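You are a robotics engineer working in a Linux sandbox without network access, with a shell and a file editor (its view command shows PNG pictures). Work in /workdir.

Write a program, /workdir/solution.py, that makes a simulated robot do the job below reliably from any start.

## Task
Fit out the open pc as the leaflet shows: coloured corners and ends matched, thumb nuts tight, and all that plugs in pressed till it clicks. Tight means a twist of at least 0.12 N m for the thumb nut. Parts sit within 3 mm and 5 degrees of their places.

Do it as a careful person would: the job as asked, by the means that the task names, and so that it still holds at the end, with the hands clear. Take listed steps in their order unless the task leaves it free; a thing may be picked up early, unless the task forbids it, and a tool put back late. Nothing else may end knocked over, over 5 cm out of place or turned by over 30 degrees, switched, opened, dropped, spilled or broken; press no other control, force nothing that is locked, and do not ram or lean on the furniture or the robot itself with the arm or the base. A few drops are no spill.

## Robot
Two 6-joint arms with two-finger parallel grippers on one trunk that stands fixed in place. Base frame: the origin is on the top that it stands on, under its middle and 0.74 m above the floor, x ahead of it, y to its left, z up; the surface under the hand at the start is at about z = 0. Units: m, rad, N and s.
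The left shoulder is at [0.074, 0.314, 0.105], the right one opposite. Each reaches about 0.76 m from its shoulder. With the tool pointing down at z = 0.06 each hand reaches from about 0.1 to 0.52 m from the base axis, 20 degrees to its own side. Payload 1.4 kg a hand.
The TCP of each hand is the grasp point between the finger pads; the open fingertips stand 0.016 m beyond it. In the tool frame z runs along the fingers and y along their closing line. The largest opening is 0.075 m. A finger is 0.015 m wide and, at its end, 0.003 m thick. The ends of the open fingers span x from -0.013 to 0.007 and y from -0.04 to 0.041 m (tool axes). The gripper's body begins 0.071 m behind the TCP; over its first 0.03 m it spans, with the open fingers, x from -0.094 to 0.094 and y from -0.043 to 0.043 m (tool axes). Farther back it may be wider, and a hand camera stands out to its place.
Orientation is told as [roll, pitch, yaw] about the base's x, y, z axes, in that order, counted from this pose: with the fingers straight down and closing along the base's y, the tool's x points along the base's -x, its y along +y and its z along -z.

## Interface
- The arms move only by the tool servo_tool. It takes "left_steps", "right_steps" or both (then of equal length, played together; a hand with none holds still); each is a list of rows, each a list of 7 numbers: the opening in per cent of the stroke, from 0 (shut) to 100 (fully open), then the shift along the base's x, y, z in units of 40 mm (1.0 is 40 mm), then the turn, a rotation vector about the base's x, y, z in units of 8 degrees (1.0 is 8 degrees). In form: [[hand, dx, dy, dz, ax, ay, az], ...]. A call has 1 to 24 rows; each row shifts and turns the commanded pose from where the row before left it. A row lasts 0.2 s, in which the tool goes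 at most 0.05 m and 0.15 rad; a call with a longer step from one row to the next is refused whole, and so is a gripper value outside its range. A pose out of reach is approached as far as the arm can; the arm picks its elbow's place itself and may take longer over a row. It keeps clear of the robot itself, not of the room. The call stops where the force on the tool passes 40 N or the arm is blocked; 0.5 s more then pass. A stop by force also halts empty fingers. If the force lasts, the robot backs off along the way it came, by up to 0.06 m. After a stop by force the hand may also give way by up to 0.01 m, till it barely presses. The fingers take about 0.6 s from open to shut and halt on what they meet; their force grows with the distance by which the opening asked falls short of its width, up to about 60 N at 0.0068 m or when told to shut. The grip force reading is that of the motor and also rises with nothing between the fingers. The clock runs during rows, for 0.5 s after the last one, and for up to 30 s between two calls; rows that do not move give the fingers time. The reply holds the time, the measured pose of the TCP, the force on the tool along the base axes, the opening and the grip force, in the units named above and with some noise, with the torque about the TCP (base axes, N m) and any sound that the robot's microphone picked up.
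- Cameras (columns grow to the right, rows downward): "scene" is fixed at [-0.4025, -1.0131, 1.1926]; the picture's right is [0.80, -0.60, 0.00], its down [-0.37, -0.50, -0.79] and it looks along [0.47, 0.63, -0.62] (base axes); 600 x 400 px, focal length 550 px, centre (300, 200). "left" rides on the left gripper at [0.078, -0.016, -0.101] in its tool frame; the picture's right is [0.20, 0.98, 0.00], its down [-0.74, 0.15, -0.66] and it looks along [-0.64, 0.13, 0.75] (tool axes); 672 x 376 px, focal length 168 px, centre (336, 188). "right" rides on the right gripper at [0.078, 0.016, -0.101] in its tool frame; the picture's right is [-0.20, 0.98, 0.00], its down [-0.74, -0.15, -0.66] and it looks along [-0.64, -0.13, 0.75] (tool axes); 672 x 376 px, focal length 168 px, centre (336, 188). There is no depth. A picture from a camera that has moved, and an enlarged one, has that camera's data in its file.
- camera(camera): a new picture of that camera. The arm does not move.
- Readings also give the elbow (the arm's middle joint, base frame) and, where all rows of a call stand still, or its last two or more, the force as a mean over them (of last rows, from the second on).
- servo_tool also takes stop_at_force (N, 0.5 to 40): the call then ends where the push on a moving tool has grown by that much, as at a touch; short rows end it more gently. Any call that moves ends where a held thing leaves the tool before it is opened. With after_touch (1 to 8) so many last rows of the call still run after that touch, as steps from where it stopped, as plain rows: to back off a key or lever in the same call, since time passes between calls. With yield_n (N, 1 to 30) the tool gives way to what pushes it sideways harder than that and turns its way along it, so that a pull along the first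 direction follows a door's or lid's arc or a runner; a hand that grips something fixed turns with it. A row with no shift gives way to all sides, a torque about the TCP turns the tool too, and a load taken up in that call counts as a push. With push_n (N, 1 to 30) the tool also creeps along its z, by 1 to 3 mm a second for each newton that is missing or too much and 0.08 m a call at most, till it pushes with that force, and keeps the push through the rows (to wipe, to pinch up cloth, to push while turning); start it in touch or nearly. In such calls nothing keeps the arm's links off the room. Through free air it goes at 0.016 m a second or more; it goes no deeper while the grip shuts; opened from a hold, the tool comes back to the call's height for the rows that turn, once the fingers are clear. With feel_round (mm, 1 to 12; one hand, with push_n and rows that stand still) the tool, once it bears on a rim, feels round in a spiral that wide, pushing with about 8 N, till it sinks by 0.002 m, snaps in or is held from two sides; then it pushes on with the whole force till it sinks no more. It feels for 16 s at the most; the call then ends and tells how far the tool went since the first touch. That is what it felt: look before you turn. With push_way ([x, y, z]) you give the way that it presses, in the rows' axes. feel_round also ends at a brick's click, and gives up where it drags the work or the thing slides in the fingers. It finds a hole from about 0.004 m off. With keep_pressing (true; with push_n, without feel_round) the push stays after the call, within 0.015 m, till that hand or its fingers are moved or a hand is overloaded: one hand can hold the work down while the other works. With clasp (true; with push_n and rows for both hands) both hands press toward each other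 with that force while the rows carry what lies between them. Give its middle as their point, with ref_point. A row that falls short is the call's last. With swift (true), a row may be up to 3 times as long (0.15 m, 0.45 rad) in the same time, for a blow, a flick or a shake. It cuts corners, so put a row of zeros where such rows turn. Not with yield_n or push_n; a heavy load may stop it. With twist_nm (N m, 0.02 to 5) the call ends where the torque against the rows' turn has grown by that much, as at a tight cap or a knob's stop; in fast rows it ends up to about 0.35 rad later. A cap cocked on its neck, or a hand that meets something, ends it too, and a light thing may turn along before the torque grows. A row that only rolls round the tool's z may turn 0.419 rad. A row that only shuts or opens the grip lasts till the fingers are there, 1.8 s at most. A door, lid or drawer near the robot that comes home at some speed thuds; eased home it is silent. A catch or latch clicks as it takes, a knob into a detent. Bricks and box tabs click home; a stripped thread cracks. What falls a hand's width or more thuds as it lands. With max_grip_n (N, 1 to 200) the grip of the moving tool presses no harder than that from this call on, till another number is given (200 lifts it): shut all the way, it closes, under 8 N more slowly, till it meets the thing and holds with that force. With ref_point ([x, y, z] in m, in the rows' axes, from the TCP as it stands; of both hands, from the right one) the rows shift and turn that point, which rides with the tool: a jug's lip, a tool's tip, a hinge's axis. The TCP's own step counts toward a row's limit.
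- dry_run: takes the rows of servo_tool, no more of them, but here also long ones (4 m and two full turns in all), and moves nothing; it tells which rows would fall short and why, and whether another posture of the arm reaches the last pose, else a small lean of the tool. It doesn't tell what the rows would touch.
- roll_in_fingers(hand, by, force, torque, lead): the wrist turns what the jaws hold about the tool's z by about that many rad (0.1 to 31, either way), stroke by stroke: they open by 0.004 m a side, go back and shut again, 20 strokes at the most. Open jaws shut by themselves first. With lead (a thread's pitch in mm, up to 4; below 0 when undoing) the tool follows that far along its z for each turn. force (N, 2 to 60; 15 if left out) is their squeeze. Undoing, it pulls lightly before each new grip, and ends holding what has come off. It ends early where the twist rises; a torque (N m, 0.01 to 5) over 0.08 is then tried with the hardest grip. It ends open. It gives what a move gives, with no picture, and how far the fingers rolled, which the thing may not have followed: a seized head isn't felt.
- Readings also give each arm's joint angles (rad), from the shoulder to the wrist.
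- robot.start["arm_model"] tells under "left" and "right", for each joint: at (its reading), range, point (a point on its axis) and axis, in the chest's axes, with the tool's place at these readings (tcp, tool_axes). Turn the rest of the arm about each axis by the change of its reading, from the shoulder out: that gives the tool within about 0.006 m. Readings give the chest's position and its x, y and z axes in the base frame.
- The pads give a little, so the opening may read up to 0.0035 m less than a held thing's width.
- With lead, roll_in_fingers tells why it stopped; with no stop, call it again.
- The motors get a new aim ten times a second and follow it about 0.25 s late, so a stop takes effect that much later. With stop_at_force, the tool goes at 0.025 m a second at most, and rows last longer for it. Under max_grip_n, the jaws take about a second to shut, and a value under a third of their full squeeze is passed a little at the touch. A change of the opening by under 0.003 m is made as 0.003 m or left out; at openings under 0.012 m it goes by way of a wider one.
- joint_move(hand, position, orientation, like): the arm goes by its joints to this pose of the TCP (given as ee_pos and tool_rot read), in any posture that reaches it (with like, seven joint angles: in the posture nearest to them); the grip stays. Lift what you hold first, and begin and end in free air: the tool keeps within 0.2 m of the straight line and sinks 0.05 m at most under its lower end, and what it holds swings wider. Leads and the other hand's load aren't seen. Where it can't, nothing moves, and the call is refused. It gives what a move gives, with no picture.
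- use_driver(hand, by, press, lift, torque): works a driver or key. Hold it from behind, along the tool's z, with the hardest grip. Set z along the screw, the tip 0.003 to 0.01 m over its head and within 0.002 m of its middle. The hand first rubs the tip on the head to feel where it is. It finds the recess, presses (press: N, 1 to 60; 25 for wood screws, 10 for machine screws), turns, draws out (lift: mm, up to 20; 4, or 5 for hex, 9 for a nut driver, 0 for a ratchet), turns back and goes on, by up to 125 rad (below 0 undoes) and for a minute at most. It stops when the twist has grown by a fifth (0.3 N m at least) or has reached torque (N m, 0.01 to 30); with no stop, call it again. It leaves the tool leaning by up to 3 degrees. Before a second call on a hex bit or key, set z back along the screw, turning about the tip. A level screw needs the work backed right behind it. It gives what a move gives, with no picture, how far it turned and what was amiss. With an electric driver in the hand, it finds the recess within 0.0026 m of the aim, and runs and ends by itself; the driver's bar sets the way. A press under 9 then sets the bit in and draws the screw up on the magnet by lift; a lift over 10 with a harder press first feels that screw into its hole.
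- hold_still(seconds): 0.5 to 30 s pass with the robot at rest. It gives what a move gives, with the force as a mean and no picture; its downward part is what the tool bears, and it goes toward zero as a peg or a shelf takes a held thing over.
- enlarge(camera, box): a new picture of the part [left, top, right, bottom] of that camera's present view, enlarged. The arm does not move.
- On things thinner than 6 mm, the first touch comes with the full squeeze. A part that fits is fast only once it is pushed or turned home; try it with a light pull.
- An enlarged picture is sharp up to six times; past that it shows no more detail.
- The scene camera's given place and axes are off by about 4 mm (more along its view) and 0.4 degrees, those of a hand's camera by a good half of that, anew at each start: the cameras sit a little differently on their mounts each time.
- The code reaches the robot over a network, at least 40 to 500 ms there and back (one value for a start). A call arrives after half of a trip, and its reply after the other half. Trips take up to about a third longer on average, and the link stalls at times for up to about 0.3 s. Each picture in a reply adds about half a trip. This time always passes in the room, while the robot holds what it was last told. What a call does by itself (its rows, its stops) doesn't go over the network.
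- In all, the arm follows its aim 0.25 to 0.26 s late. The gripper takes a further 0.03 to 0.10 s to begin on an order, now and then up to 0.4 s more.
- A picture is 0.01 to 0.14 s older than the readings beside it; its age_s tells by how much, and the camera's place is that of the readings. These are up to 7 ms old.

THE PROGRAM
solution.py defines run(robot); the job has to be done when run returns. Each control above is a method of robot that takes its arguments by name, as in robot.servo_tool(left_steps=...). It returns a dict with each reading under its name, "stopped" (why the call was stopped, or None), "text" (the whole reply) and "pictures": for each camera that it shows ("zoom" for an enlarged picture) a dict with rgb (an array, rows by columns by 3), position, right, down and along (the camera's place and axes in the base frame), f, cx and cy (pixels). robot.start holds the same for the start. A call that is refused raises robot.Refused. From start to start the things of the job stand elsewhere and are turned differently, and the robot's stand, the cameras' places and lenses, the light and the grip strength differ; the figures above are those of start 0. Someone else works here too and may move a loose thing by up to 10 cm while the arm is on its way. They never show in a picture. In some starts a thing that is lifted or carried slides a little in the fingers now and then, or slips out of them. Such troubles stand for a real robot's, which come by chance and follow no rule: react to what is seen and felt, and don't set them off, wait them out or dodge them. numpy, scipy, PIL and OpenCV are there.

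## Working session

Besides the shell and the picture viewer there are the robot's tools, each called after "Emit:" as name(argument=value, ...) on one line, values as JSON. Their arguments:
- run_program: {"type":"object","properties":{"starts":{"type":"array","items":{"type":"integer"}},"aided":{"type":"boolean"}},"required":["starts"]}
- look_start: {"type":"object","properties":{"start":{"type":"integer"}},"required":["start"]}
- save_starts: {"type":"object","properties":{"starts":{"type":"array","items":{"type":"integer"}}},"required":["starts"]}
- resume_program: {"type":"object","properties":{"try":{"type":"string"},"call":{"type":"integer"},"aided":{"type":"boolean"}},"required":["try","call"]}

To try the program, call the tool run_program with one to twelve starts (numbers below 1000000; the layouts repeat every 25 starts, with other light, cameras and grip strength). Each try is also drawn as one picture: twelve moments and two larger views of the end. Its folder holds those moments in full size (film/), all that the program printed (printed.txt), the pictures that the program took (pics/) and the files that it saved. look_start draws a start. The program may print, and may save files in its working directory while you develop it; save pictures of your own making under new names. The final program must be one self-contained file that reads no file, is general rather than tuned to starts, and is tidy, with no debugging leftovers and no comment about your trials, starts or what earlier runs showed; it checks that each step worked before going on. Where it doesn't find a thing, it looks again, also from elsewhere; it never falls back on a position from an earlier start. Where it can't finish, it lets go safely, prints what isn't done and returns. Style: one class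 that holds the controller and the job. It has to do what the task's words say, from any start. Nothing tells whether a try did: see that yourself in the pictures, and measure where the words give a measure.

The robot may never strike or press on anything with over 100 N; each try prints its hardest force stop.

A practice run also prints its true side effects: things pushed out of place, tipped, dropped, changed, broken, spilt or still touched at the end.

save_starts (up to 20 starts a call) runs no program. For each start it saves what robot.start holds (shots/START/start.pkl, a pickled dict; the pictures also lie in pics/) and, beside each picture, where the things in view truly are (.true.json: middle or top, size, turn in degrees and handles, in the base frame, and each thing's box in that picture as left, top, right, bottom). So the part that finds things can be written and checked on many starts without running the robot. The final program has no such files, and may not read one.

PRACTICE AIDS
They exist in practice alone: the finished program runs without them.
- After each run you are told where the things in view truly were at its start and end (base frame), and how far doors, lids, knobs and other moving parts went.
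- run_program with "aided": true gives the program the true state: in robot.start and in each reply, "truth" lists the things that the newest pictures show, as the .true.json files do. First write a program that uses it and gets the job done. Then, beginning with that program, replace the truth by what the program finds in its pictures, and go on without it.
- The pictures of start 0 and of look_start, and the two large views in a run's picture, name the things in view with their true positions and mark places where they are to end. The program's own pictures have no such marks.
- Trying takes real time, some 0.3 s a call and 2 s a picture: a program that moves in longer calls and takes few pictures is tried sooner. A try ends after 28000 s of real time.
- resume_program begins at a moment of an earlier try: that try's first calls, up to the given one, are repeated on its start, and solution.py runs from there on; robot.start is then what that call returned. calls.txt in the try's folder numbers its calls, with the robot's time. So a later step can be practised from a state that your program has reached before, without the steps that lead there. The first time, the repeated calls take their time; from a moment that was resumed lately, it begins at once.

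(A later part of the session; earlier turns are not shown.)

```bash
cd /workdir; cat src/g_robot.py
```

```text
# ---------------------------------------------------------------- the job

class Trouble(Exception):
    """A step did not go as planned."""


class Assembler:
    """Drives both arms, keeps track of the things on the table and fits the parts into the PC."""

    def __init__(self, robot):
        self.robot = robot
        self.random = np.random.default_rng(0)
        self.arms = [Record(name=name, side=side, offsets=np.zeros(6), play=np.zeros(6), trim=np.zeros(6),
                            load=None, opening=STROKE, joints=unchain(side, read_pose(robot.start, name)), white=None)
                     for name, side in (("left", 1), ("right", -1))]
        self.clicks = 0    # heard so far, less the pops of what came out again
        self.attempt = None    # the arm last sent to work, and its joint angles there
        self.setbacks = []    # the attempts that failed in the step at hand
        self.note(robot.start)
        for arm in self.arms:
            arm.aim = read_pose(robot.start, arm.name)
            whole = robot.start["pictures"][arm.name]
            arm.given_mount = arm.mount = inverse(arm.aim) @ camera_pose(whole)
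            arm.lens = Record(f=whole["f"], centre=np.array([whole["cx"], whole["cy"]]),
                              size=np.array(whole["rgb"].shape[1::-1]))
        self.stand = np.eye(4)
        self.pc = Record(kind=None, shape=pc_shape(), pose=None, astray=False)
        self.kinds = part_kinds()
        self.things = []
        self.fixtures = relief([(fixtures_shape(), np.eye(4))], np.zeros(MAP_SIZE))[..., 0] * np.float32(1e-4)
        self.clutter = np.zeros(MAP_SIZE // 2, np.float32)
        self.ground = self.fixtures
        self.levels = None

    # ------------------------------------------------------------ where the arms are

    def note(self, reply):
        """Takes in the readings of a reply."""
        for arm in self.arms:
            joints = read_joints(reply, arm.name, arm.side)
            arm.play = np.clip(arm.play - (joints - arm.joints), -PLAY, PLAY)
            arm.joints = joints
            arm.width = reply[arm.name + "_gripper_width"]
            arm.force = np.array(reply[arm.name + "_wrist_force"])
            arm.torque = np.array(reply[arm.name + "_ft_torque"])
        self.clicks += str(reply.get("heard")).count("snap") - str(reply.get("heard")).count("pop")
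        return reply

    def other(self, arm):
        return self.arms[arm is self.arms[0]]

    def links(self, arm, joints):
        """Where the arm truly is at these readings."""
        joints = joints + arm.offsets
        links = chain(arm.side, joints + sag(arm.side, joints))
        return Record(tool=self.stand @ links.tool, points=apply(self.stand, links.points))

    def tool(self, arm):
        return self.links(arm, arm.joints + arm.play).tool

    def solve(self, arm, tool):
        """The readings at which the tool truly has this pose."""
        joints = unchain(arm.side, inverse(self.stand) @ tool)
        return joints - sag(arm.side, joints) - arm.offsets

    def reach(self, arm, joints):
        return np.minimum(leeway(joints), leeway(joints + arm.offsets))

    def present(self, without=()):
        """All that is known to rest on the table or in the PC."""
        held = [arm.load.part for arm in self.arms if arm.load]
        return [thing for thing in [self.pc] + self.things
                if thing.pose is not None and not any(thing is t for t in [*without, *held])]

    def scene(self, without=()):
        return [(thing.shape, thing.pose) for thing in self.present(without)]

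    def chart(self, *without):
        self.levels = relief(self.scene(without), self.ground)

    def room(self, arm, joints, opening, load=None, company=None):
        """The least distance of the arm and its load from the things and from company, at each row of joints."""
        links = self.links(arm, joints)
        hand = hand_skin(arm.side)
        points = hand_points(arm.side, links.tool, opening)
        room = (room_over(self.levels, points, np.where(hand.room > 0, 1, 2.5)) - hand.room).min(-1)
        _, upper, elbow, pitch, wrist, _ = np.moveaxis(links.points[..., None, :], -3, 0)
        limbs = np.concatenate([elbow + k * (pitch - elbow) for k in np.linspace(0, 1, 6)] + [wrist], -2)
        room = np.minimum(room, room_over(self.levels, limbs).min(-1) - 0.04)
        rough = points[..., hand.room > 3 * MM, :]
        if load:
            carried = apply(links.tool @ load.pose, load.part.shape.skin)
            room = np.minimum(room, room_over(self.levels, carried).min(-1))
            rough = np.concatenate([rough, carried], -2)
        room = np.minimum(room, room_along(upper, elbow, rough).min(-1) - 0.04)
        room = np.minimum(room, 1.5 * room_to_trunk(arm.side, joints, opening))
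        if company:
            room = np.minimum(room, self.room_from(company, np.concatenate([points, rough], -2), limbs))
        return room

    def room_from(self, arm, points, limbs):
        """The least distance of each row of points, and of limbs around them, from this arm."""
        links = self.links(arm, arm.joints)
        joints = np.r_[links.points[1:5], [apply(links.tool, [-0.044, 0, -0.1])]]
        bones = list(zip(joints, joints[1:]))
        room = np.min([room_along(a, b, limbs).min(-1) - 0.09 for a, b in bones]
                      + [room_along(a, b, points[..., ::5, :]).min(-1) - 0.055 for a, b in bones[:3]], 0)
        near = length(points[:, 0] - links.tool[:3, 3]) < 0.35
        if near.any():
            local = apply(inverse(links.tool), points[near])
            beside = room_beside(hand_solids(arm.side, round(arm.width, 3)), local)
            if arm.load:
                beside = np.minimum(beside, room_beside(arm.load.part.shape.bulk, apply(inverse(arm.load.pose), local)))
            room[near] = np.minimum(room[near], beside.min(-1))
        return room

    # ------------------------------------------------------------ moving

    def send(self, arm, aims, rest=0, **options):
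        """Commands these read poses, a row each; gives the reply of the last call."""
        aims = np.concatenate([[arm.aim], aims, np.repeat([aims[-1] if len(aims) else arm.aim], rest, 0)])
        turns = log_rot(aims[1:, :3, :3] @ np.swapaxes(aims[:-1, :3, :3], 1, 2)) / (8 * DEG)
        shifts = np.diff(aims[:, :3, 3], axis=0) / 0.04
        rows = np.c_[np.full(len(turns), arm.opening / STROKE * 100), shifts, turns]
        for first in range(0, len(rows), 24):
            reply = self.note(self.robot.servo_tool(**{arm.name + "_steps": rows[first:first + 24].tolist()}, **options))
            arm.aim = aims[first:first + 25][-1]
            audit(arm, reply)  #dbg
            reply["halt"] = reply["stopped"] or next((key for key in reply if "out of reach" in key), None)
            if reply["halt"]:
                self.anchor(arm)
                break
        if arm.load and "left the tool" in str(reply["halt"]):
            self.miss_load(arm)
        return reply

    def unhindered(self, arm, reply):
        if reply["halt"]:
            raise Trouble(f"the {arm.name} arm was held up ({reply['halt']})")

    def paced(self, arm, waypoints, pace=1.0):
        """Read poses, a row each, that lead through these joint angles, easing in and out."""
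        corners = np.r_[[unchain(arm.side, arm.aim)], waypoints]
        dense = np.concatenate([np.linspace(a, b, 20, endpoint=False) for a, b in zip(corners, corners[1:])]
                               + [corners[-1:]])
        tools = chain(arm.side, dense).tool
        steps = gap(tools[:-1], tools[1:])
        effort = np.r_[0, np.cumsum(np.maximum(length(steps[:, :3]) / 0.145, length(steps[:, 3:]) / 0.045) + 1e-9)]
        count = max(1, math.ceil(effort[-1] / pace + min(1.5, effort[-1])))
        speeds = np.minimum(1, np.minimum(np.arange(count) + 0.8, count - np.arange(count) - 0.3) / 2)
        speeds = np.minimum(speeds * effort[-1] / speeds.sum(), 1)
        marks = np.cumsum(speeds)
        if marks[-1] < effort[-1] - 1e-6:
            marks = np.linspace(0, effort[-1], count + 1)[1:]
        return chain(arm.side, np.stack([np.interp(marks, effort, column) for column in dense.T], -1)).tool

    def glide(self, arm, waypoints, pace=1.0, rest=0):
        self.unhindered(arm, self.send(arm, self.paced(arm, waypoints, pace), rest))

    def anchor(self, arm):
        """Sets the command to where the hand is, so that it is known from here on."""
        arm.aim = here = chain(arm.side, arm.joints).tool
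        angles = Rotation.from_matrix(here[:3, :3] @ DOWNWARD).as_euler("xyz")
        try:
            self.note(self.robot.joint_move(hand=arm.name, position=here[:3, 3].tolist(), orientation=angles.tolist(),
                                            like=np.insert(arm.joints, 2, 0).tolist()))
            trace('anchored', steps(here, chain(arm.side, arm.joints).tool), 'F', arm.force, level=1.5)  #dbg
        except self.robot.Refused as refusal:
            print(f"The {arm.name} arm stays as it is: {refusal}.")

    def room_for(self, arm, joints):
        """The room that the arm, as it now is, would have at each row of joints."""
        opening = arm.width if arm.load else max(arm.opening, arm.width)
        return self.room(arm, joints, opening, arm.load, self.other(arm))

    def headroom(self, arm, tool):
        """The upward shift from this pose of the tool that gives the arm room to move about."""
        shifts = np.arange(0, 0.08, 0.01)[:, None] * UP
        joints = self.solve(arm, shifted(tool, shifts))
        room = self.room_for(arm, joints)
        open_way = np.minimum.accumulate((self.reach(arm, joints) > 0.025) & (room > min(room[0], 5 * MM) - 2 * MM))
        return shifts[np.where(open_way, np.minimum(room, 0.02) - 0.05 * shifts[:, Z], -1).argmax()]

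    def route(self, arm, goal):
        """Waypoints from here to these joint angles that keep the arm clear, or None."""
        start = arm.joints
        ends = self.room_for(arm, np.array([start, goal]))
        tips = chain(arm.side, np.array([start, goal])).tool[:, :3, 3]

        def clear(a, b):
            joints = np.linspace(a, b, int(np.abs((b - a) * [2, 2, 2, 1.5, 1, 0.6]).max() / 0.07) + 3)
            away = length(chain(arm.side, joints).tool[:, None, :3, 3] - tips)
            needed = np.minimum(0.022, (ends - 2 * MM + 0.2 * away).min(1))
            return self.reach(arm, b) > min(0.01, self.reach(arm, goal) - 1e-3) and (self.room_for(arm, joints) >= needed).all()

        if clear(start, goal):
            return [goal]
        lifts = [np.array([0, -up, back, -0.3 * back, 0, 0]) for up, back in ((0.15, 0), (0.3, 0.15), (0.45, 0.4))]
        lifts += [self.random.normal([0, -0.3, 0.1, -0.2, 0, 0], [0.15, 0.2, 0.3, 0.2, 0.2, 0.1]) for _ in range(14)]
        leaving, arriving = [start], [goal]
        for lift in lifts:
            if clear(start, start + lift):
                leaving.append(start + lift)
                for via in arriving:
                    if clear(start + lift, via):
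                        return [start + lift, via, goal]
            if self.reach(arm, goal + lift) > 0.01 and clear(goal + lift, goal):
                arriving.append(goal + lift)
                for via in leaving:
                    if clear(via, goal + lift):
                        return [via, goal + lift, goal]
        return None

    def travel(self, arm, goal, rest=0):
        self.withdraw(arm, self.headroom(arm, self.tool(arm)))
        waypoints = self.route(arm, goal)
        if waypoints is None:
            raise Trouble(f"there is no clear way for the {arm.name} arm")
        self.glide(arm, waypoints, rest=rest)
        arm.trim = np.zeros(6)

    def posture(self, arm, heading, radius, height, tilt):
        """Joint angles with the hand at this radius and heading (outward is positive) from its shoulder."""
        turn = spin(Z, arm.side * heading)
        place = shoulder(arm.side) * [1, 1, 0] + turn @ [radius, 0, height]
        return unchain(arm.side, pose(turn @ spin(Y, -tilt) @ DOWNWARD, place))

    def parking(self, arm):
        return self.posture(arm, 0.7, 0.18, 0.24, 0.45)

    def park(self, arm):
        goal = self.parking(arm)
        if np.abs(goal - arm.joints).max() > 0.1:
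            self.travel(arm, goal)

    def grip(self, arm, opening):
        arm.opening = float(np.clip(opening, 0, STROKE))
        self.send(arm, np.zeros((0, 4, 4)), 1)

    # ------------------------------------------------------------ looking

    def picture(self, arm, middle, zoom):
        """An enlarged picture from this hand, around a pixel of its whole view."""
        size = arm.lens.size
        half = size / 2 / np.clip(zoom, 1.01, 6)
        middle = np.clip(middle, half + 0.01, size - half - 0.01)
        shot = self.robot.enlarge(camera=arm.name, box=[*(middle - half), *(middle + half)])["pictures"]["zoom"]
        joints = unchain(arm.side, camera_pose(shot) @ inverse(arm.given_mount)) + arm.play
        tool = self.links(arm, joints).tool
        return Record(arm=arm, joints=joints, tool=tool, pose=tool @ arm.mount, own=self.robot_scene(arm, tool),
                      rgb=cv2.GaussianBlur(np.asarray(shot["rgb"], np.uint8), (0, 0), 0.7), white=arm.white,
                      f=shot["f"], centre=np.array([shot["cx"], shot["cy"]]), size=size)

    def robot_scene(self, arm, tool):
        """What a hand's camera may see of the robot: its own fingers and upper arm, and the other arm."""
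        other = self.other(arm)
        theirs = self.links(other, other.joints + other.play)
        return ([(fingers_shape(round(arm.width, 4)), tool), (hand_shape(other.side, round(other.width, 4)), theirs.tool)]
                + arm_scene(self.links(arm, arm.joints))[:1] + arm_scene(theirs))

    def look_at(self, arm, points, spare=0.0):
        """A picture from this hand that holds these points, with some m to spare around them."""
        lens = arm.lens
        local = apply(inverse(self.tool(arm) @ arm.mount), points)
        pixels = np.clip(project(lens, local), 0, lens.size)
        extent = np.ptp(pixels, axis=0) + 2 * spare * lens.f / np.median(local[:, Z])
        return self.picture(arm, (pixels.min(0) + pixels.max(0)) / 2, (lens.size / np.maximum(extent, 1)).min())

    def viewpoints(self, arm, targets, distances, lowest=0.35):
        """Joint angles, spread at random, from which the hand's camera sees a target past its fingers."""
        count = len(targets)
        draw = lambda low, high: self.random.uniform(low, high, count)
        heading, rise = draw(-math.pi, math.pi), np.arcsin(draw(lowest, 1))
        ray = -np.stack([np.cos(rise) * np.cos(heading), np.cos(rise) * np.sin(heading), np.sin(rise)], -1)
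        in_camera = axes_from([0, -0.55, 1], [0, 1, 0])
        turn = axes_from(ray, self.random.normal(size=(count, 3))) @ in_camera.T
        joints = self.solve(arm, pose(turn, targets - ray * draw(*distances)[:, None]) @ inverse(arm.mount))
        return joints[(self.reach(arm, joints) > 0.08) & (np.abs(joints[:, 4] - math.pi / 2) < 0.8)]
```

```bash
cd /workdir; cat src/j_plan.py src/f_map.py
```

```text
    # ------------------------------------------------------------ choosing grips

    def rate(self, arm, tools, widths, openings, rise):
        """What it costs to have the hand at each of these poses, to work its fingers there and to lift it from there."""
        joints = self.solve(arm, tools)
        ease = np.minimum(self.reach(arm, joints), self.reach(arm, self.solve(arm, shifted(tools, rise * UP))))
        chosen = np.nonzero((ease > 0.03) & (tools[:, Z, Z] < -0.5) & (np.abs(tools[:, Z, Y]) < 0.8))[0]
        other, hand = self.other(arm), hand_skin(arm.side)
        parked = Record(**{**vars(other), "joints": self.parking(other), "load": None})
        costs, ends = np.full(len(tools), np.inf), hand.points[:, Z] > 0
        for batch in np.array_split(chosen, len(chosen) // 100 + 1) if len(chosen) else []:
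            across = np.linspace(widths[batch] + 4 * MM, openings[batch], 4, endpoint=False)[..., None, None]
            tips = apply(tools[batch], hand.points[ends] + hand.opens[ends] * across)
            room = np.minimum(self.room(arm, joints[batch], openings[batch], None, parked),
                              room_over(self.levels, tips, 2.5).min((0, 2)) + 0.5 * MM)
            costs[batch] = np.where(room > 0.5 * MM, 4 * MM / (np.abs(room) + MM) + 0.04 / ease[batch], np.inf)
        return costs + self.distrust(arm, joints)

    def distrust(self, arm, joints):
        """What it costs to come near postures in which something went wrong; it also makes the plans vary."""
        near = [3 * np.exp(-(length(joints - tried) / 0.4) ** 2) for who, tried in filter(None, self.setbacks) if who is arm]
        return sum(near) + 0.5 * len(self.setbacks) * self.random.random(len(joints))

    def rate_picks(self, arm, kind, frames, grips):
        """What it costs to pick a part up or set it down, for each of its poses and each grip."""
        tools = frames[:, None] @ grips.pose
        lever = length((apply(tools, PAD) - apply(frames, kind.shape.middle)[:, None])[..., :2])
        costs = self.rate(arm, tools.reshape(-1, 4, 4), *np.tile([grips.width, grips.opening], len(frames)), 0.5 * HOVER)
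        return costs.reshape(lever.shape) + grips.cost + (lever / 0.06) ** 2 + 2 * (1 + tools[..., Z, Z])

    def rate_seats(self, arm, kind, frames, grips):
        """What it costs to press a part home, for each of its poses there and each grip."""
        tools = (frames[:, None] @ grips.pose).reshape(-1, 4, 4)
        costs = self.rate(arm, tools, *np.tile([grips.width, grips.opening], len(frames)), kind.entry + 0.012)
        lead = deflection(arm.side, self.solve(arm, tools), -kind.force * UP)
        costs += 15 * np.maximum((lead / MOST_LEAD).max(1) - 0.85, 0) + (2 + kind.force / 6) * (1 + tools[:, Z, Z])
        lever = length(apply(grips.pose, PAD)[:, :2]) / (0.012 + 0.25 * kind.shape.high[:2].max())
        return costs.reshape(len(frames), -1) + grips.cost + lever ** 2 * (0.25 + kind.force / 48)

    def raised(self, frame, grips):
        """The grips for a part that lies in this pose, raised where the fingertips would meet what is under it."""
        tips = apply(frame @ grips.pose, fingertips(grips.opening))
        rise = np.clip(1.2 * MM - room_over(self.levels, tips - 0.01 * UP).min(1) - 0.01, 0, 3 * MM)
        grips = grips.copy()
        grips.pose = grips.approach = shifted(grips.pose, rise[:, None] * frame[Z, :3])
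        grips.cost += rise / (2 * MM)
        return grips

    def picks(self, arm, part, askew):
        """A part's grips with what it costs to pick it up in each.

        If need be the fingers close askew and wider, and so turn the part into the grip."""
        grips = self.raised(part.pose, part.kind.grips)
        grips.cost = self.rate_picks(arm, part.kind, part.pose[None], grips)[0]
        upper = np.nonzero((part.pose @ grips.pose)[:, Z, Z] < -0.3)[0]
        if askew and len(upper):
            index = self.random.choice(upper, 12000)
            steps = self.random.uniform(-1, 1, (len(index), 6)) * [25 * DEG, 4 * DEG, 30 * DEG, 3 * MM, 2 * MM, 0]
            steps *= self.random.random((len(index), 1)) ** 0.5
            trials = part.kind.grips[index]
            trials.pose = nudged(trials.pose @ pose(position=PAD), steps) @ pose(position=-PAD)
            trials.cost += 2 + (length(steps[:, :3]) / (14 * DEG)) ** 2
            near = np.nonzero(self.reach(arm, self.solve(arm, part.pose @ trials.pose)) > 0.03)[0][:2500]
            index, trials = index[near], self.raised(part.pose, trials[near])
            points = apply(inverse(trials.pose), part.kind.skin)
            for _ in range(5):
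                tight = room_to_hand(points, trials.opening[:, None]).min(1, initial=1) < 2 * MM
                trials.opening = np.minimum(trials.opening + 4 * MM * tight, STROKE)
            index, trials = index[~tight], self.raised(part.pose, trials[~tight])
            costs = self.rate_picks(arm, part.kind, part.pose[None], trials)[0]
            for k in cheapest(costs):
                if costs[k] < grips.cost[index[k]]:
                    grips[index[k]] = (*grips[index[k]].item()[:2], costs[k], trials.pose[k], trials.opening[k])
        return grips

    def seat_poses(self, kind, seat):
        return self.pc.pose @ pose(position=seat) @ kind.turns

    def plan(self, part, seat, askew=False):
        """The cheapest way to bring a part to its seat: its cost, the first arm and grip, and what follows."""
        kind, count = part.kind, len(part.kind.turns)
        self.chart(part)
        seats = self.seat_poses(kind, seat)
        best, holds, ends = Record(cost=np.inf), {}, {}
        for arm in self.arms:
            ends[arm.name] = np.tile(self.rate_seats(arm, kind, seats, kind.grips[:len(kind.grips) // count]).min(0), count)
            if arm.load:
                grips = grip_of(arm.load)
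                costs = self.rate_seats(arm, kind, seats, grips).min(0)
            elif self.other(arm).load:
                continue
            else:
                grips = self.picks(arm, part, askew)
                costs = grips.cost + ends[arm.name]
            if costs.min() < best.cost:
                best = Record(cost=costs.min(), arm=arm, grip=grips[costs.argmin()], then=functools.partial(self.insert, arm, seat))
            holds[arm.name] = grips[varied(grips, grips.cost, 24)]
        for planner in (self.plan_relay, self.plan_handovers):
            best = planner(kind, holds, ends, best)
        trace('plan', kind.name, 'holds', [len(h) for h in holds.values()], 'ends', np.array([e.min() for e in ends.values()]), 'cost %.1f' % best.cost, *([best.arm.name, best.then.func.__name__] if best.cost < 99 else []))  #dbg
        if best.cost > 15 and not askew and not any(arm.load for arm in self.arms):
            return self.plan(part, seat, True)
        return best

    def easier_places(self, part):
        """Shifts by which a part can slide over the table, and what it then costs to pick it up."""
        shape = part.shape
        ways = (self.pc.pose[:3, :3] @ spin(Z, np.arange(0, 360, 2.5) * DEG))[..., X]
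        shifts = ways[:, None] * np.r_[0:0.06:0.005, 0.06:0.28:0.01][:, None]
        core = apply(part.pose, np.clip(shape.skin, *np.sort([shape.low + 5 * MM, shape.high - 5 * MM], 0)))
        solid = cv2.morphologyEx(self.ground, cv2.MORPH_OPEN, np.ones((7, 7)))
        room = room_over(relief(self.scene([part]), solid), core + shifts[..., None, :], 9)
        free = np.minimum.accumulate((room < 0).sum(-1) <= (room[0, 0] < 0).sum(), 1) & (length(shifts) > 0.015)
        shifts, costs = shifts[free], 10 * length(shifts[free]) + 2 - 80 * np.clip(room[free], 0, 0.025).mean(-1)
        kept = thin_out(pose(position=shifts), costs, np.zeros((1, 3)), 30, 0.025)
        flat = bedded(part.kind, part.pose, 45 * DEG)
        frames, grips = shifted(flat, shifts[kept]), self.raised(flat, part.kind.grips)
        picks = [self.rate_picks(arm, part.kind, frames, grips) for arm in self.arms] if len(kept) else np.zeros((2, 0, 4))
        remote = lambda frames: np.min([length(frames[..., :3, 3] - shoulder(side)) for side in (1, -1)], 0)
        nearer = np.where(remote(frames) < remote(part.pose) - 0.02, 40 * remote(frames), np.inf) if remote(part.pose) > 0.55 else np.inf
        picks = np.sort(np.hstack(picks))[:, :4]
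        return shifts[kept], costs[kept] + np.minimum(np.minimum(picks, picks[:, :1] + 4).mean(1), nearer)

    def plan_shove(self, part):
        """The cheapest way to slide a part, under the shut fingertips or before them, to where it is easy to pick up."""
        self.chart(part)
        middle, points = apply(part.pose, part.shape.middle), apply(part.pose, part.shape.skin)
        foot = middle * [1, 1, 0]
        top = foot - room_over(relief([(part.shape, part.pose)], 0 * self.ground), foot) * UP
        shifts, onward = self.easier_places(part)
        onward += 2 * REGRIP
        turns = axes_from(self.random.normal([0, 0, -1], [0.8, 0.8, 0], (20000, 3)), self.random.normal(size=(20000, 3)))
        turns = turns[(turns[:, Z] @ (hand_skin(1).points[::5] - TIP * UP).T).min(1) > -0.008]
        best = Record(cost=np.inf)
        for k, arm in itertools.product(cheapest(onward)[:12], self.arms):
            way = unit(shifts[k])
            behind = ((middle - points) @ way)[np.abs(np.cross(way, points - middle)[:, Z]) < 0.012].max(initial=0)
            rolls = part.kind.round and abs(way @ part.pose[:3, Z]) < 0.95
            rear = foot + (points[:, Z].min() + 5 * MM) * UP - (behind + 0.011) * way
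            for tip, shift in [(rear, shifts[k] + 6 * MM * way), (top, shifts[k])][:(2 - rolls) * (onward[k] + 2 < best.cost)]:
                tools = pose(turns, tip - TIP * turns[..., Z])
                tools = tools[self.reach(arm, self.solve(arm, tools)) > 0.03][:800]
                tools = tools[(tip is top) | (room_to_hand(apply(inverse(tools), points), 0).min(1) > 3 * MM)]
                costs = 2 * (1 + tools[:, Z, Z]) + onward[k] + (tip is top)
                costs += 9 * (FORCE_MODE[0] == (tip is rear))  #dbg
                for share in (0, 1, 0.33, 0.67):
                    left = np.isfinite(costs)
                    if left.any():
                        costs[left] += self.rate(arm, shifted(tools[left], share * shift), *np.zeros((2, left.sum())), 0.01) / 4
                if costs.min(initial=np.inf) < best.cost:
                    best = Record(cost=costs.min(), arm=arm, tool=tools[costs.argmin()], shift=shift)
        trace('shove', part.kind.name, 'cost %.1f' % best.cost, *([best.arm.name, 'tip', apply(best.tool, TIP * UP) / MM, 'tilt %.0f' % (math.acos(-best.tool[Z, Z]) / DEG), best.shift / MM] if best.cost < 99 else []))  #dbg
        return best

    def free_spots(self, radius, count, least=5 * MM):
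        """Places where the table is bare within this radius, the handiest for both arms first."""
        places = np.array([(x, y, 0) for x in np.arange(0.1, 0.5, 0.015) for y in np.arange(-0.5, 0.5, 0.015)])
        disc = np.array([spin(Z, angle)[:, X] * r for angle in np.arange(0, 6.28, 0.3) for r in np.arange(0, radius, 0.006)])
        room = room_over(self.levels, places[:, None] + disc + 2 * MM * UP, 20).min(1)
        awkward = np.max([length(places - shoulder(side)) for side in (1, -1)], 0) - 4 * room + (room < 5 * MM)
        spots = []
        for place in places[np.argsort(awkward)][room[np.argsort(awkward)] > least]:
            if len(spots) < count and all(length(place - spot) > 0.04 for spot in spots):
                spots.append(place)
        return np.reshape(spots, (-1, 3))

    def plan_relay(self, kind, holds, ends, best):
        """The best plan, or a cheaper one in which the part is set down on the table and taken up anew."""
        if not kind.stands or best.cost < 2 + REGRIP:
            return best
        places = self.free_spots(length(kind.shape.high[:2]) + 0.006, 6)
        spots = pose(spin(Z, np.arange(12) * 30 * DEG), places[:, None]).reshape(-1, 4, 4)
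        onward = np.full(len(spots), np.inf)
        for arm in self.arms if len(spots) else []:
            chosen = varied(kind.grips, ends[arm.name][:len(kind.grips) // len(kind.turns)], 8)
            if len(chosen):
                costs = self.rate_picks(arm, kind, spots, self.raised(spots[0], kind.grips[chosen])) + ends[arm.name][chosen]
                onward = np.minimum(onward, costs.min(1))
        for arm in self.arms if len(spots) else []:
            grips = holds.get(arm.name, [])[:12]
            if len(grips):
                costs = self.rate_picks(arm, kind, spots, grips) + onward[:, None] + REGRIP
                spot, k = np.unravel_index(costs.argmin(), costs.shape)
                if costs.min() < best.cost:
                    best = Record(cost=costs.min(), arm=arm, grip=grips[k], then=functools.partial(self.set_down, arm, spots[spot]))
        return best

    def plan_handovers(self, kind, holds, ends, best):
        """The best plan, or a cheaper one in which the hands pass the part to each other once or more."""
        least = min(grips.cost.min(initial=np.inf) for grips in holds.values())
        awkward = kind.grips.cost + (length(apply(kind.grips.pose, PAD) - kind.shape.middle) / 0.06) ** 2
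        for passes in range(3):
            onward = {}
            for giver in self.arms:
                ahead = ends[self.other(giver).name]
                chosen = varied(kind.grips, np.where(least + REGRIP + ahead < best.cost, ahead, np.inf), 60)
                grips, own = kind.grips[chosen], holds.get(giver.name, kind.grips[:0])
                costs = own.cost[:, None] + passing_costs(own, grips) + ahead[chosen]
                for i, j in zip(*np.unravel_index(cheapest(costs.ravel())[:12], costs.shape)) if costs.size else []:
                    joints = self.meeting(giver, own[i], grips[j]) if costs[i, j] < best.cost else None
                    if joints is not None:
                        best = Record(cost=costs[i, j], arm=giver, grip=own[i],
                                      then=functools.partial(self.hand_over, giver, joints, grips[j]))
                onward[giver.name] = grips, ahead[chosen]
            if passes == 2 or best.cost < least + (passes + 2) * REGRIP + 2:
                break
            between = self.random.permutation(len(kind.grips))[:300]
            ends = {name: np.full(len(kind.grips), np.inf) for name in ends}
            for name, (grips, ahead) in onward.items():
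                costs = passing_costs(kind.grips[between], grips[:24]) + ahead[:24]
                ends[name][between] = awkward[between] + costs.min(1, initial=np.inf)
        return best

    def meeting(self, giver, held, grip):
        """The giver's joint angles at which the other hand can come to this grip, or None."""
        taker = self.other(giver)
        tools = meeting_poses(giver.side)
        theirs = tools @ inverse(held.pose) @ grip.pose
        joints = [self.solve(arm, np.stack([own, own @ BACK], 1)) for arm, own in ((giver, tools), (taker, theirs))]
        ease = np.minimum(self.reach(giver, joints[0]), self.reach(taker, joints[1])).min(1)
        doubts = self.distrust(giver, joints[0][:, 0]) + self.distrust(taker, joints[1][:, 1])
        for k in np.argsort(0.6 * tools[:, Z, 3] - np.minimum(ease, 0.3) + 0.05 * doubts)[:10]:
            if ease[k] > 0.08 and all(
                    self.room(arm, own[k], width).min() > 0.025 and self.room(arm, own[k], width, None, Record(
                        **{**vars(self.other(arm)), "joints": others[k, 0], "load": None, "width": across})).min() > 2 * MM
                    for arm, own, others, width, across in ((giver, *joints, held.width, grip.width),
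                                                            (taker, *joints[::-1], grip.width, held.width))):
                return joints[0][k, 0]
        return None

# ---------------------------------------------------------------- room to move

CELL = 2 * MM
MAP_LOW = np.array([-0.2, -0.9])
MAP_SIZE = np.array([510, 950])
GROWTH = np.array([0, 1, 2, 3, 5, 7, 10, 14, 20, 28])
ASIDE = np.r_[0, GROWTH[1:] + GROWTH[:-1]].astype(np.float32) * np.float32(CELL / 2)


def relief(scene, ground):
    """The heights over the table of the ground and the scene, widened by each number of cells in GROWTH."""
    top = np.int16(ground * 1e4)
    for shape, frame in scene:
        for solid in shape.solids:
            points = apply(frame, solid.points)
            cells = (points[:, :2] - MAP_LOW) / CELL
            low, high = np.clip([cells.min(0) - 1, cells.max(0) + 2], 0, MAP_SIZE).astype(int)
            patch = top[low[X]:high[X], low[Y]:high[Y]]
            if patch.size:
                mask = np.zeros(patch.shape, np.uint8)
                cv2.fillConvexPoly(mask, cv2.convexHull(np.int32((cells - low - 0.5) * 16)[:, ::-1].copy()), 1, shift=4)
                heights = np.full(patch.shape, points[:, Z].max())
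                x, y = (MAP_LOW[k] + (np.arange(low[k], high[k]) + 0.5) * CELL for k in (X, Y))
                for a, b, c, d in solid.planes @ inverse(frame):
                    if 0.3 < c < 0.999:
                        heights = np.minimum(heights, (CELL / 2 * math.hypot(a, b) - d - a * x[:, None] - b * y) / c)
                np.maximum(patch, np.int16(heights * 1e4) * mask, out=patch)
    levels = [top]
    for step in np.diff(GROWTH):
        levels.append(cv2.dilate(levels[-1], cv2.getStructuringElement(cv2.MORPH_ELLIPSE, (2 * step + 1,) * 2)))
    return np.stack(levels, -1)


def room_over(levels, points, steep=1.0):
    """How far points are from the relief, with heights counted steep times; below 0 inside it."""
    cells = np.clip(((points[..., :2] - MAP_LOW) / CELL).astype(int), 0, MAP_SIZE - 1)
    above = points[..., 2:].astype(np.float32) - levels[cells[..., 0], cells[..., 1]] * np.float32(1e-4)
    rise = np.maximum(above, 0) * np.float32(steep)[..., None]
    return np.where(above[..., 0] < 0, above[..., 0], np.sqrt((rise * rise + ASIDE * ASIDE).min(-1)))


def room_beside(solids, points):
    """How far points are from the nearest of these solids, at least."""
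    planes = np.concatenate([s.planes for s in solids]).astype(np.float32)
    starts = np.cumsum([0] + [len(s.planes) for s in solids[:-1]])
    heights = planes[:, :3] @ points.reshape(-1, 3).T.astype(np.float32) + planes[:, 3:]
    return np.min([block.max(0) for block in np.split(heights, starts[1:])], 0).reshape(points.shape[:-1])


def room_along(start, end, points):
    """How far points are from the line between start and end."""
    way = end - start
    share = np.clip(((points - start) * way).sum(-1) / (way * way).sum(-1), 0, 1)
    return length(points - start - share[..., None] * way)
```

```bash
cd /workdir; cat src/d_vision.py; cat exp/dev.py
```

```text
# ---------------------------------------------------------------- seeing shapes

def project(view, points):
    """Pixels (from the picture's corner) of points given in the camera's axes."""
    depth = np.maximum(points[..., 2:], 1e-3)
    return points[..., :2] / depth * view.f + view.centre


def rays(view, pixels):
    flat = (np.asarray(pixels, float) - view.centre) / view.f
    return np.concatenate([flat, np.ones(flat.shape[:-1] + (1,))], -1)


def sample(image, pixels):
    """The image's values at rows of pixels."""
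    at = (pixels - 0.5).astype(np.float32)
    values = cv2.remap(image, at[..., 0], at[..., 1], cv2.INTER_LINEAR, borderMode=cv2.BORDER_REPLICATE)
    return values.astype(np.float32)


def tones(rgb, white):
    """Log brightness and log colour ratios, all zero for the table's own grey."""
    scaled = np.log(rgb / white.astype(np.float32) + 0.08) - np.float32(math.log(1.08))
    red, green, blue = scaled[..., 0], scaled[..., 1], scaled[..., 2]
    return np.stack([(red + green + blue) / 3, red - green, blue - green], -1)


def likeness(tone, paint):
    """How well tones match a paint, from 0 to 1."""
    spec = PAINT_TABLE[paint]
    off = ((tone[..., 0] - spec[..., 0]) / spec[..., 3]) ** 2
    off += ((tone[..., 1] - spec[..., 1]) ** 2 + (tone[..., 2] - spec[..., 2]) ** 2) / spec[..., 4] ** 2
    return 1 / (1 + (off / 3) ** 2)


def cast(view, scene, pixels):
    """What the pixels see of a scene, a list of (shape, its pose in the camera's axes)."""
    direction = rays(view, pixels)
    count = len(direction)
    hit = Record(depth=np.full(count, np.inf), thing=np.full(count, -1), solid=np.full(count, -1),
                 paint=np.zeros(count, int), normal=np.zeros((count, 3)))
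    for index, (shape, frame) in enumerate(scene):
        eye = inverse(frame)[:3, 3]
        local = direction @ frame[:3, :3]
        corners = apply(frame, shape.corners)
        flat = project(view, corners)
        low, high = flat.min(1), flat.max(1)
        inside = ((pixels[:, 0] >= low[:, :1]) & (pixels[:, 0] <= high[:, :1])
                  & (pixels[:, 1] >= low[:, 1:]) & (pixels[:, 1] <= high[:, 1:]))
        for k in np.nonzero(inside.any(1) & (corners[..., 2].max(1) > 0))[0]:
            chosen, solid = np.nonzero(inside[k])[0], shape.solids[k]
            slope = local[chosen] @ solid.planes[:, :3].T
            slope[np.abs(slope) < 1e-12] = 1e-12
            reach = -(solid.planes[:, :3] @ eye + solid.planes[:, 3]) / slope
            entry = np.where(slope < 0, reach, -np.inf)
            near, far = entry.max(1), np.where(slope > 0, reach, np.inf).min(1)
            won = (near <= far) & (near > 0) & (near < hit.depth[chosen])
            chosen = chosen[won]
            hit.depth[chosen], hit.thing[chosen], hit.solid[chosen] = near[won], index, k
            hit.paint[chosen] = solid.paint
            hit.normal[chosen] = solid.planes[entry[won].argmax(1), :3] @ frame[:3, :3].T
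    return hit


def outline(view, scene, most=500, spacing=7.0):
    """Points on the edges of the scene's first shape that show in the view, with the paints beside them."""
    shape, frame = scene[0]
    ends = apply(frame, shape.ends)
    normals = shape.normals @ frame[:3, :3].T
    facing = np.einsum("eij,ej->ei", normals, unit(ends.mean(1))) < 0
    smooth = np.einsum("ej,ej->e", normals[:, 0], normals[:, 1]) > 0.8
    wanted = np.where(smooth, facing[:, 0] != facing[:, 1], facing.any(1))
    index = np.nonzero(wanted & (ends[..., 2].max(1) > 0.02))[0]
    flat = project(view, np.concatenate([ends[index, :, :2], np.maximum(ends[index, :, 2:], 0.02)], -1))
    counts = np.minimum(np.linalg.norm(flat[:, 1] - flat[:, 0], axis=1) / spacing, 400)
    counts = (counts + (index * 0.618) % 1).astype(int)
    edge = np.repeat(index, counts)
    part = (np.arange(len(edge)) - np.repeat(np.cumsum(counts) - counts, counts) + 0.5) / np.repeat(counts, counts)
    points = ends[edge, 0] + part[:, None] * (ends[edge, 1] - ends[edge, 0])
    pixels = project(view, points)
    keep = np.nonzero((points[:, 2] > 0.02) & (pixels > 5).all(1) & (pixels < view.size - 5).all(1))[0]
    keep = keep[::max(1, len(keep) // (3 * most))]
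    edge, points, pixels = edge[keep], points[keep], pixels[keep]
    along = unit(project(view, points + 1e-4 * unit(ends[edge, 1] - ends[edge, 0])) - pixels)
    across = along[:, ::-1] * [1, -1]
    hit = cast(view, scene, np.concatenate([pixels + k * across for k in (-2.5, -0.3, 0.3, 2.5)]))
    depth, thing, solid, paint = (a.reshape(4, -1) for a in (hit.depth, hit.thing, hit.solid, hit.paint))
    normal = hit.normal.reshape(4, -1, 3)
    flush = np.abs(depth[1:3] - points[:, 2]) < 1.5 * MM
    seen = ((thing[1:3] == 0) & (solid[1:3] == shape.owner[edge]) & flush).any(0)
    seen &= (depth[1:3] > points[:, 2] - 1.5 * MM).all(0)
    plain = (paint[0] == paint[1]) & (paint[2] == paint[3])
    crease = (normal[1] * normal[2]).sum(1) < 0.7
    keep = np.nonzero(seen & plain & ((paint[1] != paint[2]) | crease))[0]
    if len(keep) > most:
        keep = keep[np.linspace(0, len(keep) - 1, most).astype(int)]
    return Record(local=apply(inverse(frame), points[keep]), pixels=pixels[keep], across=across[keep],
                  along=along[keep], paints=paint[1:3, keep].T, edge=edge[keep])


def find_edges(view, marks, reach, most=4):
    """For each outline point the likeliest picture edges across it: their offsets and merits."""
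    steps = np.arange(-reach - 4, reach + 5)
    line = marks.pixels[:, None] + steps[:, None] * marks.across[:, None]
    profile = sum(sample(view.rgb, line + k * marks.along[:, None]) for k in (-2.0, 0.0, 2.0)) / 3
    slope = np.linalg.norm(profile[:, 5:-3] - profile[:, 3:-5], axis=2)
    before = tones((profile[:, 1:-7] + profile[:, 2:-6]) / 2, view.white)
    after = tones((profile[:, 6:-2] + profile[:, 7:-1]) / 2, view.white)
    change = after - before
    contrast = np.minimum(np.linalg.norm(change, axis=2), 2.5 * slope / (profile[:, 4:-4].mean(2) + 12))
    first, second = marks.paints[:, :1], marks.paints[:, 1:]
    merit = contrast ** 2 / (contrast ** 2 + 0.15 ** 2) * likeness(before, first) * likeness(after, second)
    expected = PAINT_TABLE[second, :3] - PAINT_TABLE[first, :3]
    expected[..., 0] *= np.abs(expected[..., 0]) > 0.7
    size = np.linalg.norm(expected, axis=2)
    agree = (change * expected).sum(2) / (size + 1e-6) / (np.linalg.norm(change, axis=2) + 1e-6)
    known = (first > 0) & (second > 0) & (size > 0.3)
    merit *= np.where(known, np.clip(0.25 + 1.5 * agree, 0.03, 1), 1)
    peak = np.zeros(slope.shape, bool)
    peak[:, 1:-1] = (slope[:, 1:-1] >= slope[:, :-2]) & (slope[:, 1:-1] > slope[:, 2:])
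    merit *= peak & (line[:, 4:-4] > 2).all(2) & (line[:, 4:-4] < view.size - 2).all(2)
    best = np.clip(np.argsort(-merit, 1)[:, :most], 1, slope.shape[1] - 2)
    left, mid, right = (np.take_along_axis(slope, best + k, 1) for k in (-1, 0, 1))
    offset = best - reach + np.clip(0.5 * (left - right) / np.minimum(left - 2 * mid + right, -1e-6), -0.5, 0.5)
    return offset, np.take_along_axis(merit, best, 1)


def edge_motion(view, frame, marks):
    """Pixels that each outline point moves across its edge per step of the shape in its own axes."""
    points = apply(frame, marks.local)
    depth = points[:, 2:]
    pull = np.c_[marks.across, -(marks.across * points[:, :2]).sum(1, keepdims=True) / depth] * view.f / depth
    pull = pull @ frame[:3, :3]
    return np.c_[np.cross(marks.local, pull), pull]


def fit(views, shape, guess, spread, others=(), rounds=3, most=400):
    """Lays a shape's edges on those of the views.

    guess is its pose and spread the covariance of a step from there; others are shapes with poses
    that may hide it or lie behind it. Gives the pose, what the views tell of it, and the share of
    its edges that were found."""
    prior = np.linalg.inv(spread)
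    frame, unsure = guess, spread
    out = Record(pose=guess, information=np.zeros((6, 6)), found=0.0, count=0)
    for turn in range(rounds):
        rows, offsets, merits = [], [], []
        for view in views:
            to_camera = inverse(view.pose)
            scene = [(s, to_camera @ f) for s, f in [(shape, frame), *view.own, *others]]
            marks = outline(view, scene, most)
            if len(marks.edge) < 6:
                continue
            motion = edge_motion(view, scene[0][1], marks)
            sway = np.sqrt(np.einsum("ni,ij,nj->n", motion, unsure, motion))
            reach = int(np.clip(2.5 * np.percentile(sway, 80) + 3, 6, 70))
            offset, merit = find_edges(view, marks, reach, 6)
            rows.append(motion)
            offsets.append(offset)
            merits.append(merit)
        if not rows:
            return out
        motion, offset, merit = np.concatenate(rows), np.concatenate(offsets), np.concatenate(merits)
        step, information, found = settle(motion, offset, merit, prior, gap(guess, frame), unsure, turn == 0)
        frame = nudged(frame, step)
        out = Record(pose=frame, information=information, found=found, count=len(motion))
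        if turn > 0 and np.abs(motion @ step).max() < 1.0:
            break
        moved = np.outer(step, step) * 0.1
        unsure = np.linalg.inv(prior + information / 25) + moved
    return out


def settle(motion, offset, merit, prior, drift, unsure, search):
    """The step that brings most outline points onto good edges, tried from several beginnings."""
    sway = math.sqrt(np.einsum("ni,ij,nj->", motion, unsure, motion) / len(motion))
    steps = np.zeros((1, 6))
    if search and sway > 1.5:
        root = np.linalg.cholesky(unsure)
        _, modes = np.linalg.eigh(root.T @ motion.T @ motion @ root)
        grid = np.linspace(-2.6, 2.6, int(np.clip(2.2 * sway, 7, 27)) // 2 * 2 + 1)
        trial = np.array(list(itertools.product(grid, grid))) @ (root @ modes[:, -2:]).T
        some = slice(None, None, max(1, len(motion) // 150))
        miss = offset[some] - (trial @ motion[some].T)[..., None]
        score = (merit[some] / (1 + (miss / max(2.0, 0.25 * sway)) ** 2)).max(2).mean(1)
        score = score.reshape(len(grid), -1).astype(np.float32)
        tops = np.nonzero((score >= cv2.dilate(score, np.ones((3, 3)))).ravel())[0]
        steps = np.r_[steps, trial[tops[np.argsort(-score.ravel()[tops])[:4]]]]
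    share = min(1.0, 40 / len(motion))
    width = max(0.4 * sway, 2.0)
    for _ in range(16):
        miss = offset - (steps @ motion.T)[..., None]
        pull = merit * np.exp(-0.5 * (miss / width) ** 2)
        total = pull.sum(2) + 0.12
        weight = pull.sum(2) / total * share / width ** 2
        target = (pull * miss).sum(2) / total * share / width ** 2
        information = (motion.T * weight[:, None]) @ motion
        slope = target @ motion - (steps + drift) @ prior
        steps = steps + np.linalg.solve(information + prior, slope[..., None])[..., 0]
        width = max(0.75 * width, 1.0)
    miss = offset - (steps @ motion.T)[..., None]
    found = (merit * np.exp(-0.5 * (miss / 1.5) ** 2)).max(2).mean(1)
    best = np.argmax(found - 0.004 * np.einsum("si,ij,sj->s", steps + drift, prior, steps + drift))
    return steps[best], information[best], float(found[best])



def root(information, floor):
    """Weights for a step, from what is known of it and the least doubt that remains."""
    return np.linalg.cholesky(np.linalg.inv(np.linalg.inv(information + np.eye(6)) + floor)).T


def on_level(view, pixels, height):
    """Where the rays of these pixels reach this height."""
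    direction = rays(view, pixels) @ view.pose[:3, :3].T
    return view.pose[:3, 3] + direction * (height - view.pose[2, 3]) / np.minimum(direction[:, 2:], -1e-3)


def shown(view, points):
    """The share of these points that lie in the view."""
    pixels = project(view, apply(inverse(view.pose), points))
    return ((pixels > 0) & (pixels < view.size)).all(-1).mean(-1)


def table_colour(views):
    """The colour in which a camera shows the grey table, from the pixels that look at its near part."""
    colours = []
    for view in views:
        ends = on_level(view, pixel_grid(view.size, 6).reshape(-1, 2), 0)
        colours.append(view.rgb[3::6, 3::6].reshape(-1, 3)[(np.abs(ends[:, :2] - [0.24, 0]) < [0.22, 0.6]).all(1)])
    colours = np.concatenate(colours).astype(np.float32)
    white = np.full(3, 140.0)
    for brightness, colour in ((0.8, 0.25), (0.6, 0.15), (0.5, 0.08), (0.4, 0.05)):
        tone = tones(colours, white)
        white = np.median(colours[(np.abs(tone[:, 0]) < brightness) & (length(tone[:, 1:]) < colour)], 0)
    return white

# ---- development harness
import pickle as _pk, time as _tm, os as _os, sys as _sys, resource as _rs, glob as _gl, zlib as _zl, traceback as _tb
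np.set_printoptions(precision=1, suppress=True, linewidth=200)
class Counter:
    def __init__(s, robot, n=0): s.r=robot; s.n=n; s.start=robot.start; s.Refused=robot.Refused; s.t=0; s.truth={}
    def __getattr__(s, k):
        f=getattr(s.r,k)
        def call(**a):
            s.n+=1
            if s.n>min(CAP): raise Budget('calls')
            r=f(**a); s.t=r.get('time_s',s.t)
            if r.get('heard') and r['heard']!='snap': print('[%d] HEARD'%s.n,r['heard'])
            if r.get('stopped'): print('[%d] STOPPED'%s.n,r['stopped'])
            if 'truth' in r: s.truth=r['truth']
            return r
        return call
def bare(shapes):
    keep=[(s,s.templates) for s in shapes]
    for s in shapes: s.templates={}
    return keep
def save(a, name):
    if not hasattr(a.robot,'n'): return
    d=dict(a.__dict__); d['robot']=d['levels']=None
    keep=bare(list({id(s):s for s in [a.pc.shape]+[k.shape for k in a.kinds]+[t.shape for t in a.things]}.values()))
    open(f'state_{a.robot.n:04d}_{name}.pkl','wb').write(_zl.compress(_pk.dumps((d, a.robot.n)),1))
    for s,t in keep: s.templates=t
def restore(robot, path):
    raw=open(sorted(_gl.glob(path if path[0]=='/' else '/workdir/runs/'+path))[-1],'rb').read()
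    d,n=_pk.loads(raw if raw[0]==0x80 else _zl.decompress(raw)); a=Assembler.__new__(Assembler); a.__dict__=d; a.robot=Counter(robot,n); CUR[0]=a
    a.kinds=part_kinds(); new={k.name:k for k in a.kinds+holder_kinds()}; a.pc.shape=pc_shape(); a.pc.kind=None; a.pc.__dict__.setdefault('astray',False)
    for t in a.things:
        if t.kind: t.kind=tumbled(new[t.kind.name]) if t.kind.leans>1 else new[t.kind.name]; t.shape=t.kind.shape
        t.__dict__.setdefault('last',None); t.__dict__.setdefault('doubted',[]); t.__dict__.setdefault('misses',0); t.__dict__.setdefault('merit',0.3); t.__dict__.setdefault('seat',None)
    for arm in a.arms: arm.__dict__.setdefault('trim',np.zeros(6)); arm.__dict__.setdefault('droop',np.zeros(6))
    d.setdefault('clicks',0); d['setbacks']=d.get('setbacks') or []; d.setdefault('attempt',None); d.setdefault('clutter',np.where(a.ground>a.fixtures,a.ground,0)[::2,::2])
    a.chart(); return a
def plot(a, name='map.png'):
    im=relief(a.scene(),a.ground)[...,0]/1e4; im=cv2.applyColorMap(np.uint8(np.clip(np.sqrt(im/.1),0,1)*255),cv2.COLORMAP_TURBO)
    y=int((a.pc.pose[1,3]-MAP_LOW[1])/CELL); cv2.imwrite(name,im[90:460,max(0,y-290):y+290][::-1,::-1])
FORCE_MODE=[None]; LEVEL=1.5; CUR=[None]; LOG=[None]; KEEP=True
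def trace(*a,level=1):
    if level<=LEVEL: print('[%d]'%(CUR[0].robot.n if CUR[0] and hasattr(CUR[0].robot,'n') else 0),*a)
AUDIT=[]
def audit(arm,reply):
    if not reply['stopped'] and not any('out of reach' in k for k in reply):
        e=gap(arm.aim,chain(arm.side,arm.joints).tool); _pk.dump((CUR[0].robot.n,arm.side,unchain(arm.side,arm.aim),arm.joints,arm.force,arm.torque,arm.load and arm.load.part.kind.name),open('raw.pk','ab')); AUDIT.append((length(e[3:])/MM,length(e[:3])/DEG))
        trace('audit',np.array(AUDIT[-1]),level=3)
class Budget(Exception): pass
CAP=[10**9,10**9]
def steps(a,b): return gap(a,b)*np.repeat([1/DEG,1/MM],3)
def name_of(shape):
    a=CUR[0]
    return 'pc' if shape is a.pc.shape else next((t.kind.name if t.kind else 'leaflet' for t in a.things if t.shape is shape),None)
def shot(views,shape,frame,others,name):
    n=CUR[0].robot.n
    for k,view in enumerate(views):
        im=(255*(view.rgb/255.)**0.7).astype(np.uint8)
        for p in outline(view,[(s,inverse(view.pose)@f) for s,f in [(shape,frame)]+view.own+others],1500,4).pixels: im[int(p[1]),int(p[0])]=(255,0,255)
        im=np.ascontiguousarray(im[::-1,::-1,::-1]); cv2.putText(im,'%d %s %s'%(n,name,view.arm.name),(4,16),0,0.6,(0,255,255),1); cv2.imwrite('v%04d_%s%d.jpg'%(n,name,k),im,[1,80])
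    if KEEP:
        vs=[dict(rgb=cv2.imencode('.jpg',v.rgb,[1,95])[1],pose=v.pose,tool=v.tool,joints=v.joints,white=v.white,f=v.f,centre=v.centre,size=v.size,arm=v.arm.name) for v in views]
        arms=[dict(joints=x.joints,play=x.play,width=x.width) for x in CUR[0].arms]
        _pk.dump(dict(n=n,name=name,views=vs,arms=arms,shape=name_of(shape),frame=frame,others=[(name_of(s),f) for s,f in others]),open('views.pk','ab'))
def keep_views(a,views,part):
    name='stockviews.pk' if part is None else 'lookviews_%04d_%d.pk'%(a.robot.n,[t is part for t in a.things].index(True))
    _pk.dump([dict(rgb=cv2.imencode('.jpg',v.rgb,[1,93])[1],pose=v.pose,tool=v.tool,joints=v.joints,white=v.white,f=v.f,centre=v.centre,size=v.size,arm=v.arm.name,own=[f for s,f in v.own]) for v in views],open(name,'wb'))
    if part is not None: save(a,'look')
def pick_test(a,name,xy,total):
    parts=[t for t in a.things if t.kind and t.kind.name==name and t.pose is not None]; part=min(parts,key=lambda t:length(t.pose[:2,3]*1e3-xy))
    for t in parts:
        if t is not part: t.kind=Record(**{**vars(t.kind),'name':'spare'})
    CAP[0]=a.robot.n+total; print('== pick',name); k=part.kind
    try: a.persist(lambda: a.advance(k,k.seats[0]) or any(x.load for x in a.arms)); r='held'
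    except (Trouble,Budget) as e: r=repr(e)
    CAP[0]=10**9
    return '%s %s at %d/%d; '%(name,r,a.robot.n,len(a.setbacks))
def job(a, only=None, per=450, total=10**9):
    """All steps not yet done; goes on after a failed one."""
    out=[]; CAP[1]=a.robot.n+total
    for i,k in enumerate(a.kinds):
        for j,seat in enumerate(k.seats):
            there=[t for t in a.things if t.kind and t.kind.name==k.name and t.seat is not None and np.abs(t.seat-seat).max()<.005]
            if (only and (i,j) not in only and i not in only) or (there and (not k.proud or getattr(there[0],'tight',0))): continue
            if a.robot.n>=CAP[1] or any(x.load for x in a.arms): continue
            n=a.robot.n; print('== %d.%d'%(i,j),k.name); CAP[0]=n+per
            try:
                a.persist(a.advance,k,seat); out.append('%d.%d:%d%s'%(i,j,a.robot.n-n,'/%d'%len(a.setbacks) if a.setbacks else ''))
                for t in a.things: t.tight=t.seat is not None
            except Exception as e:
                print('FAILED',k.name,repr(e)); out.append('%d.%d:%s'%(i,j,'CAP' if isinstance(e,Budget) else 'FAIL' if isinstance(e,Trouble) else 'CRASH'))
                if not isinstance(e,(Trouble,Budget)): print(_tb.format_exc()[-1100:])
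                CAP[0]=a.robot.n+60; CAP[1]+=60*(a.robot.n>CAP[1]); stop=isinstance(e,Budget) and a.robot.n>CAP[1]-61
                try: a.let_go()
                except Exception: print(_tb.format_exc()[-600:])
                if stop: CAP[1]=0
            save(a,'after_%d_%d'%(i,j))
    CAP[:]=10**9,10**9
    a.recover()
    print('audit pct 50 90 99', np.percentile(AUDIT,[50,90,99],axis=0).T.ravel())
    return 'RESULT '+' '.join(out)+' calls %d time %.0f cpu %.0f'%(a.robot.n,a.robot.t,_tm.process_time())
def quietly(f):
    old=_sys.stdout; _sys.stdout=open('log.txt','w',1)
    try: r=f()
    except Exception: r=_tb.format_exc()[-900:]; print(r)
    else: print(r)
    _sys.stdout=old; print(r)
def fresh(robot,only=None,**k):
    a=CUR[0]=Assembler(Counter(robot)); a.wake(); a.persist(a.get_ready); plot(a); save(a,'stock')
    print('pc',a.pc.pose[:2,3]*1e3,' '.join('%s %.2f'%(t.kind.name[:4],t.merit) for t in a.things if t.kind))
    return job(a,only,**k)
def which(robot):
    import json
    pos=np.array(robot.start['pictures']['scene']['position'])
    table=json.load(open('/workdir/dev/starts.json'))
    L=min(table,key=lambda k:length(np.array(table[k])-pos))
    return int(L) if length(np.array(table[L])-pos)<2e-4 else None
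def known(robot):
    L=which(robot)
    f=sorted(_gl.glob('/workdir/runs/*_start%s/state_*stock.pkl'%L))[-1]
    a=restore(robot,f); a.robot.n=0; a.start_no=int(L)
    keep=[(arm.given_mount,arm.mount) for arm in a.arms]; a.note(robot.start)
    for arm in a.arms: arm.aim=read_pose(robot.start,arm.name); arm.opening=STROKE
    a.wake()
    for arm,(g,m) in zip(a.arms,keep): arm.given_mount,arm.mount=g,m
    return a
```

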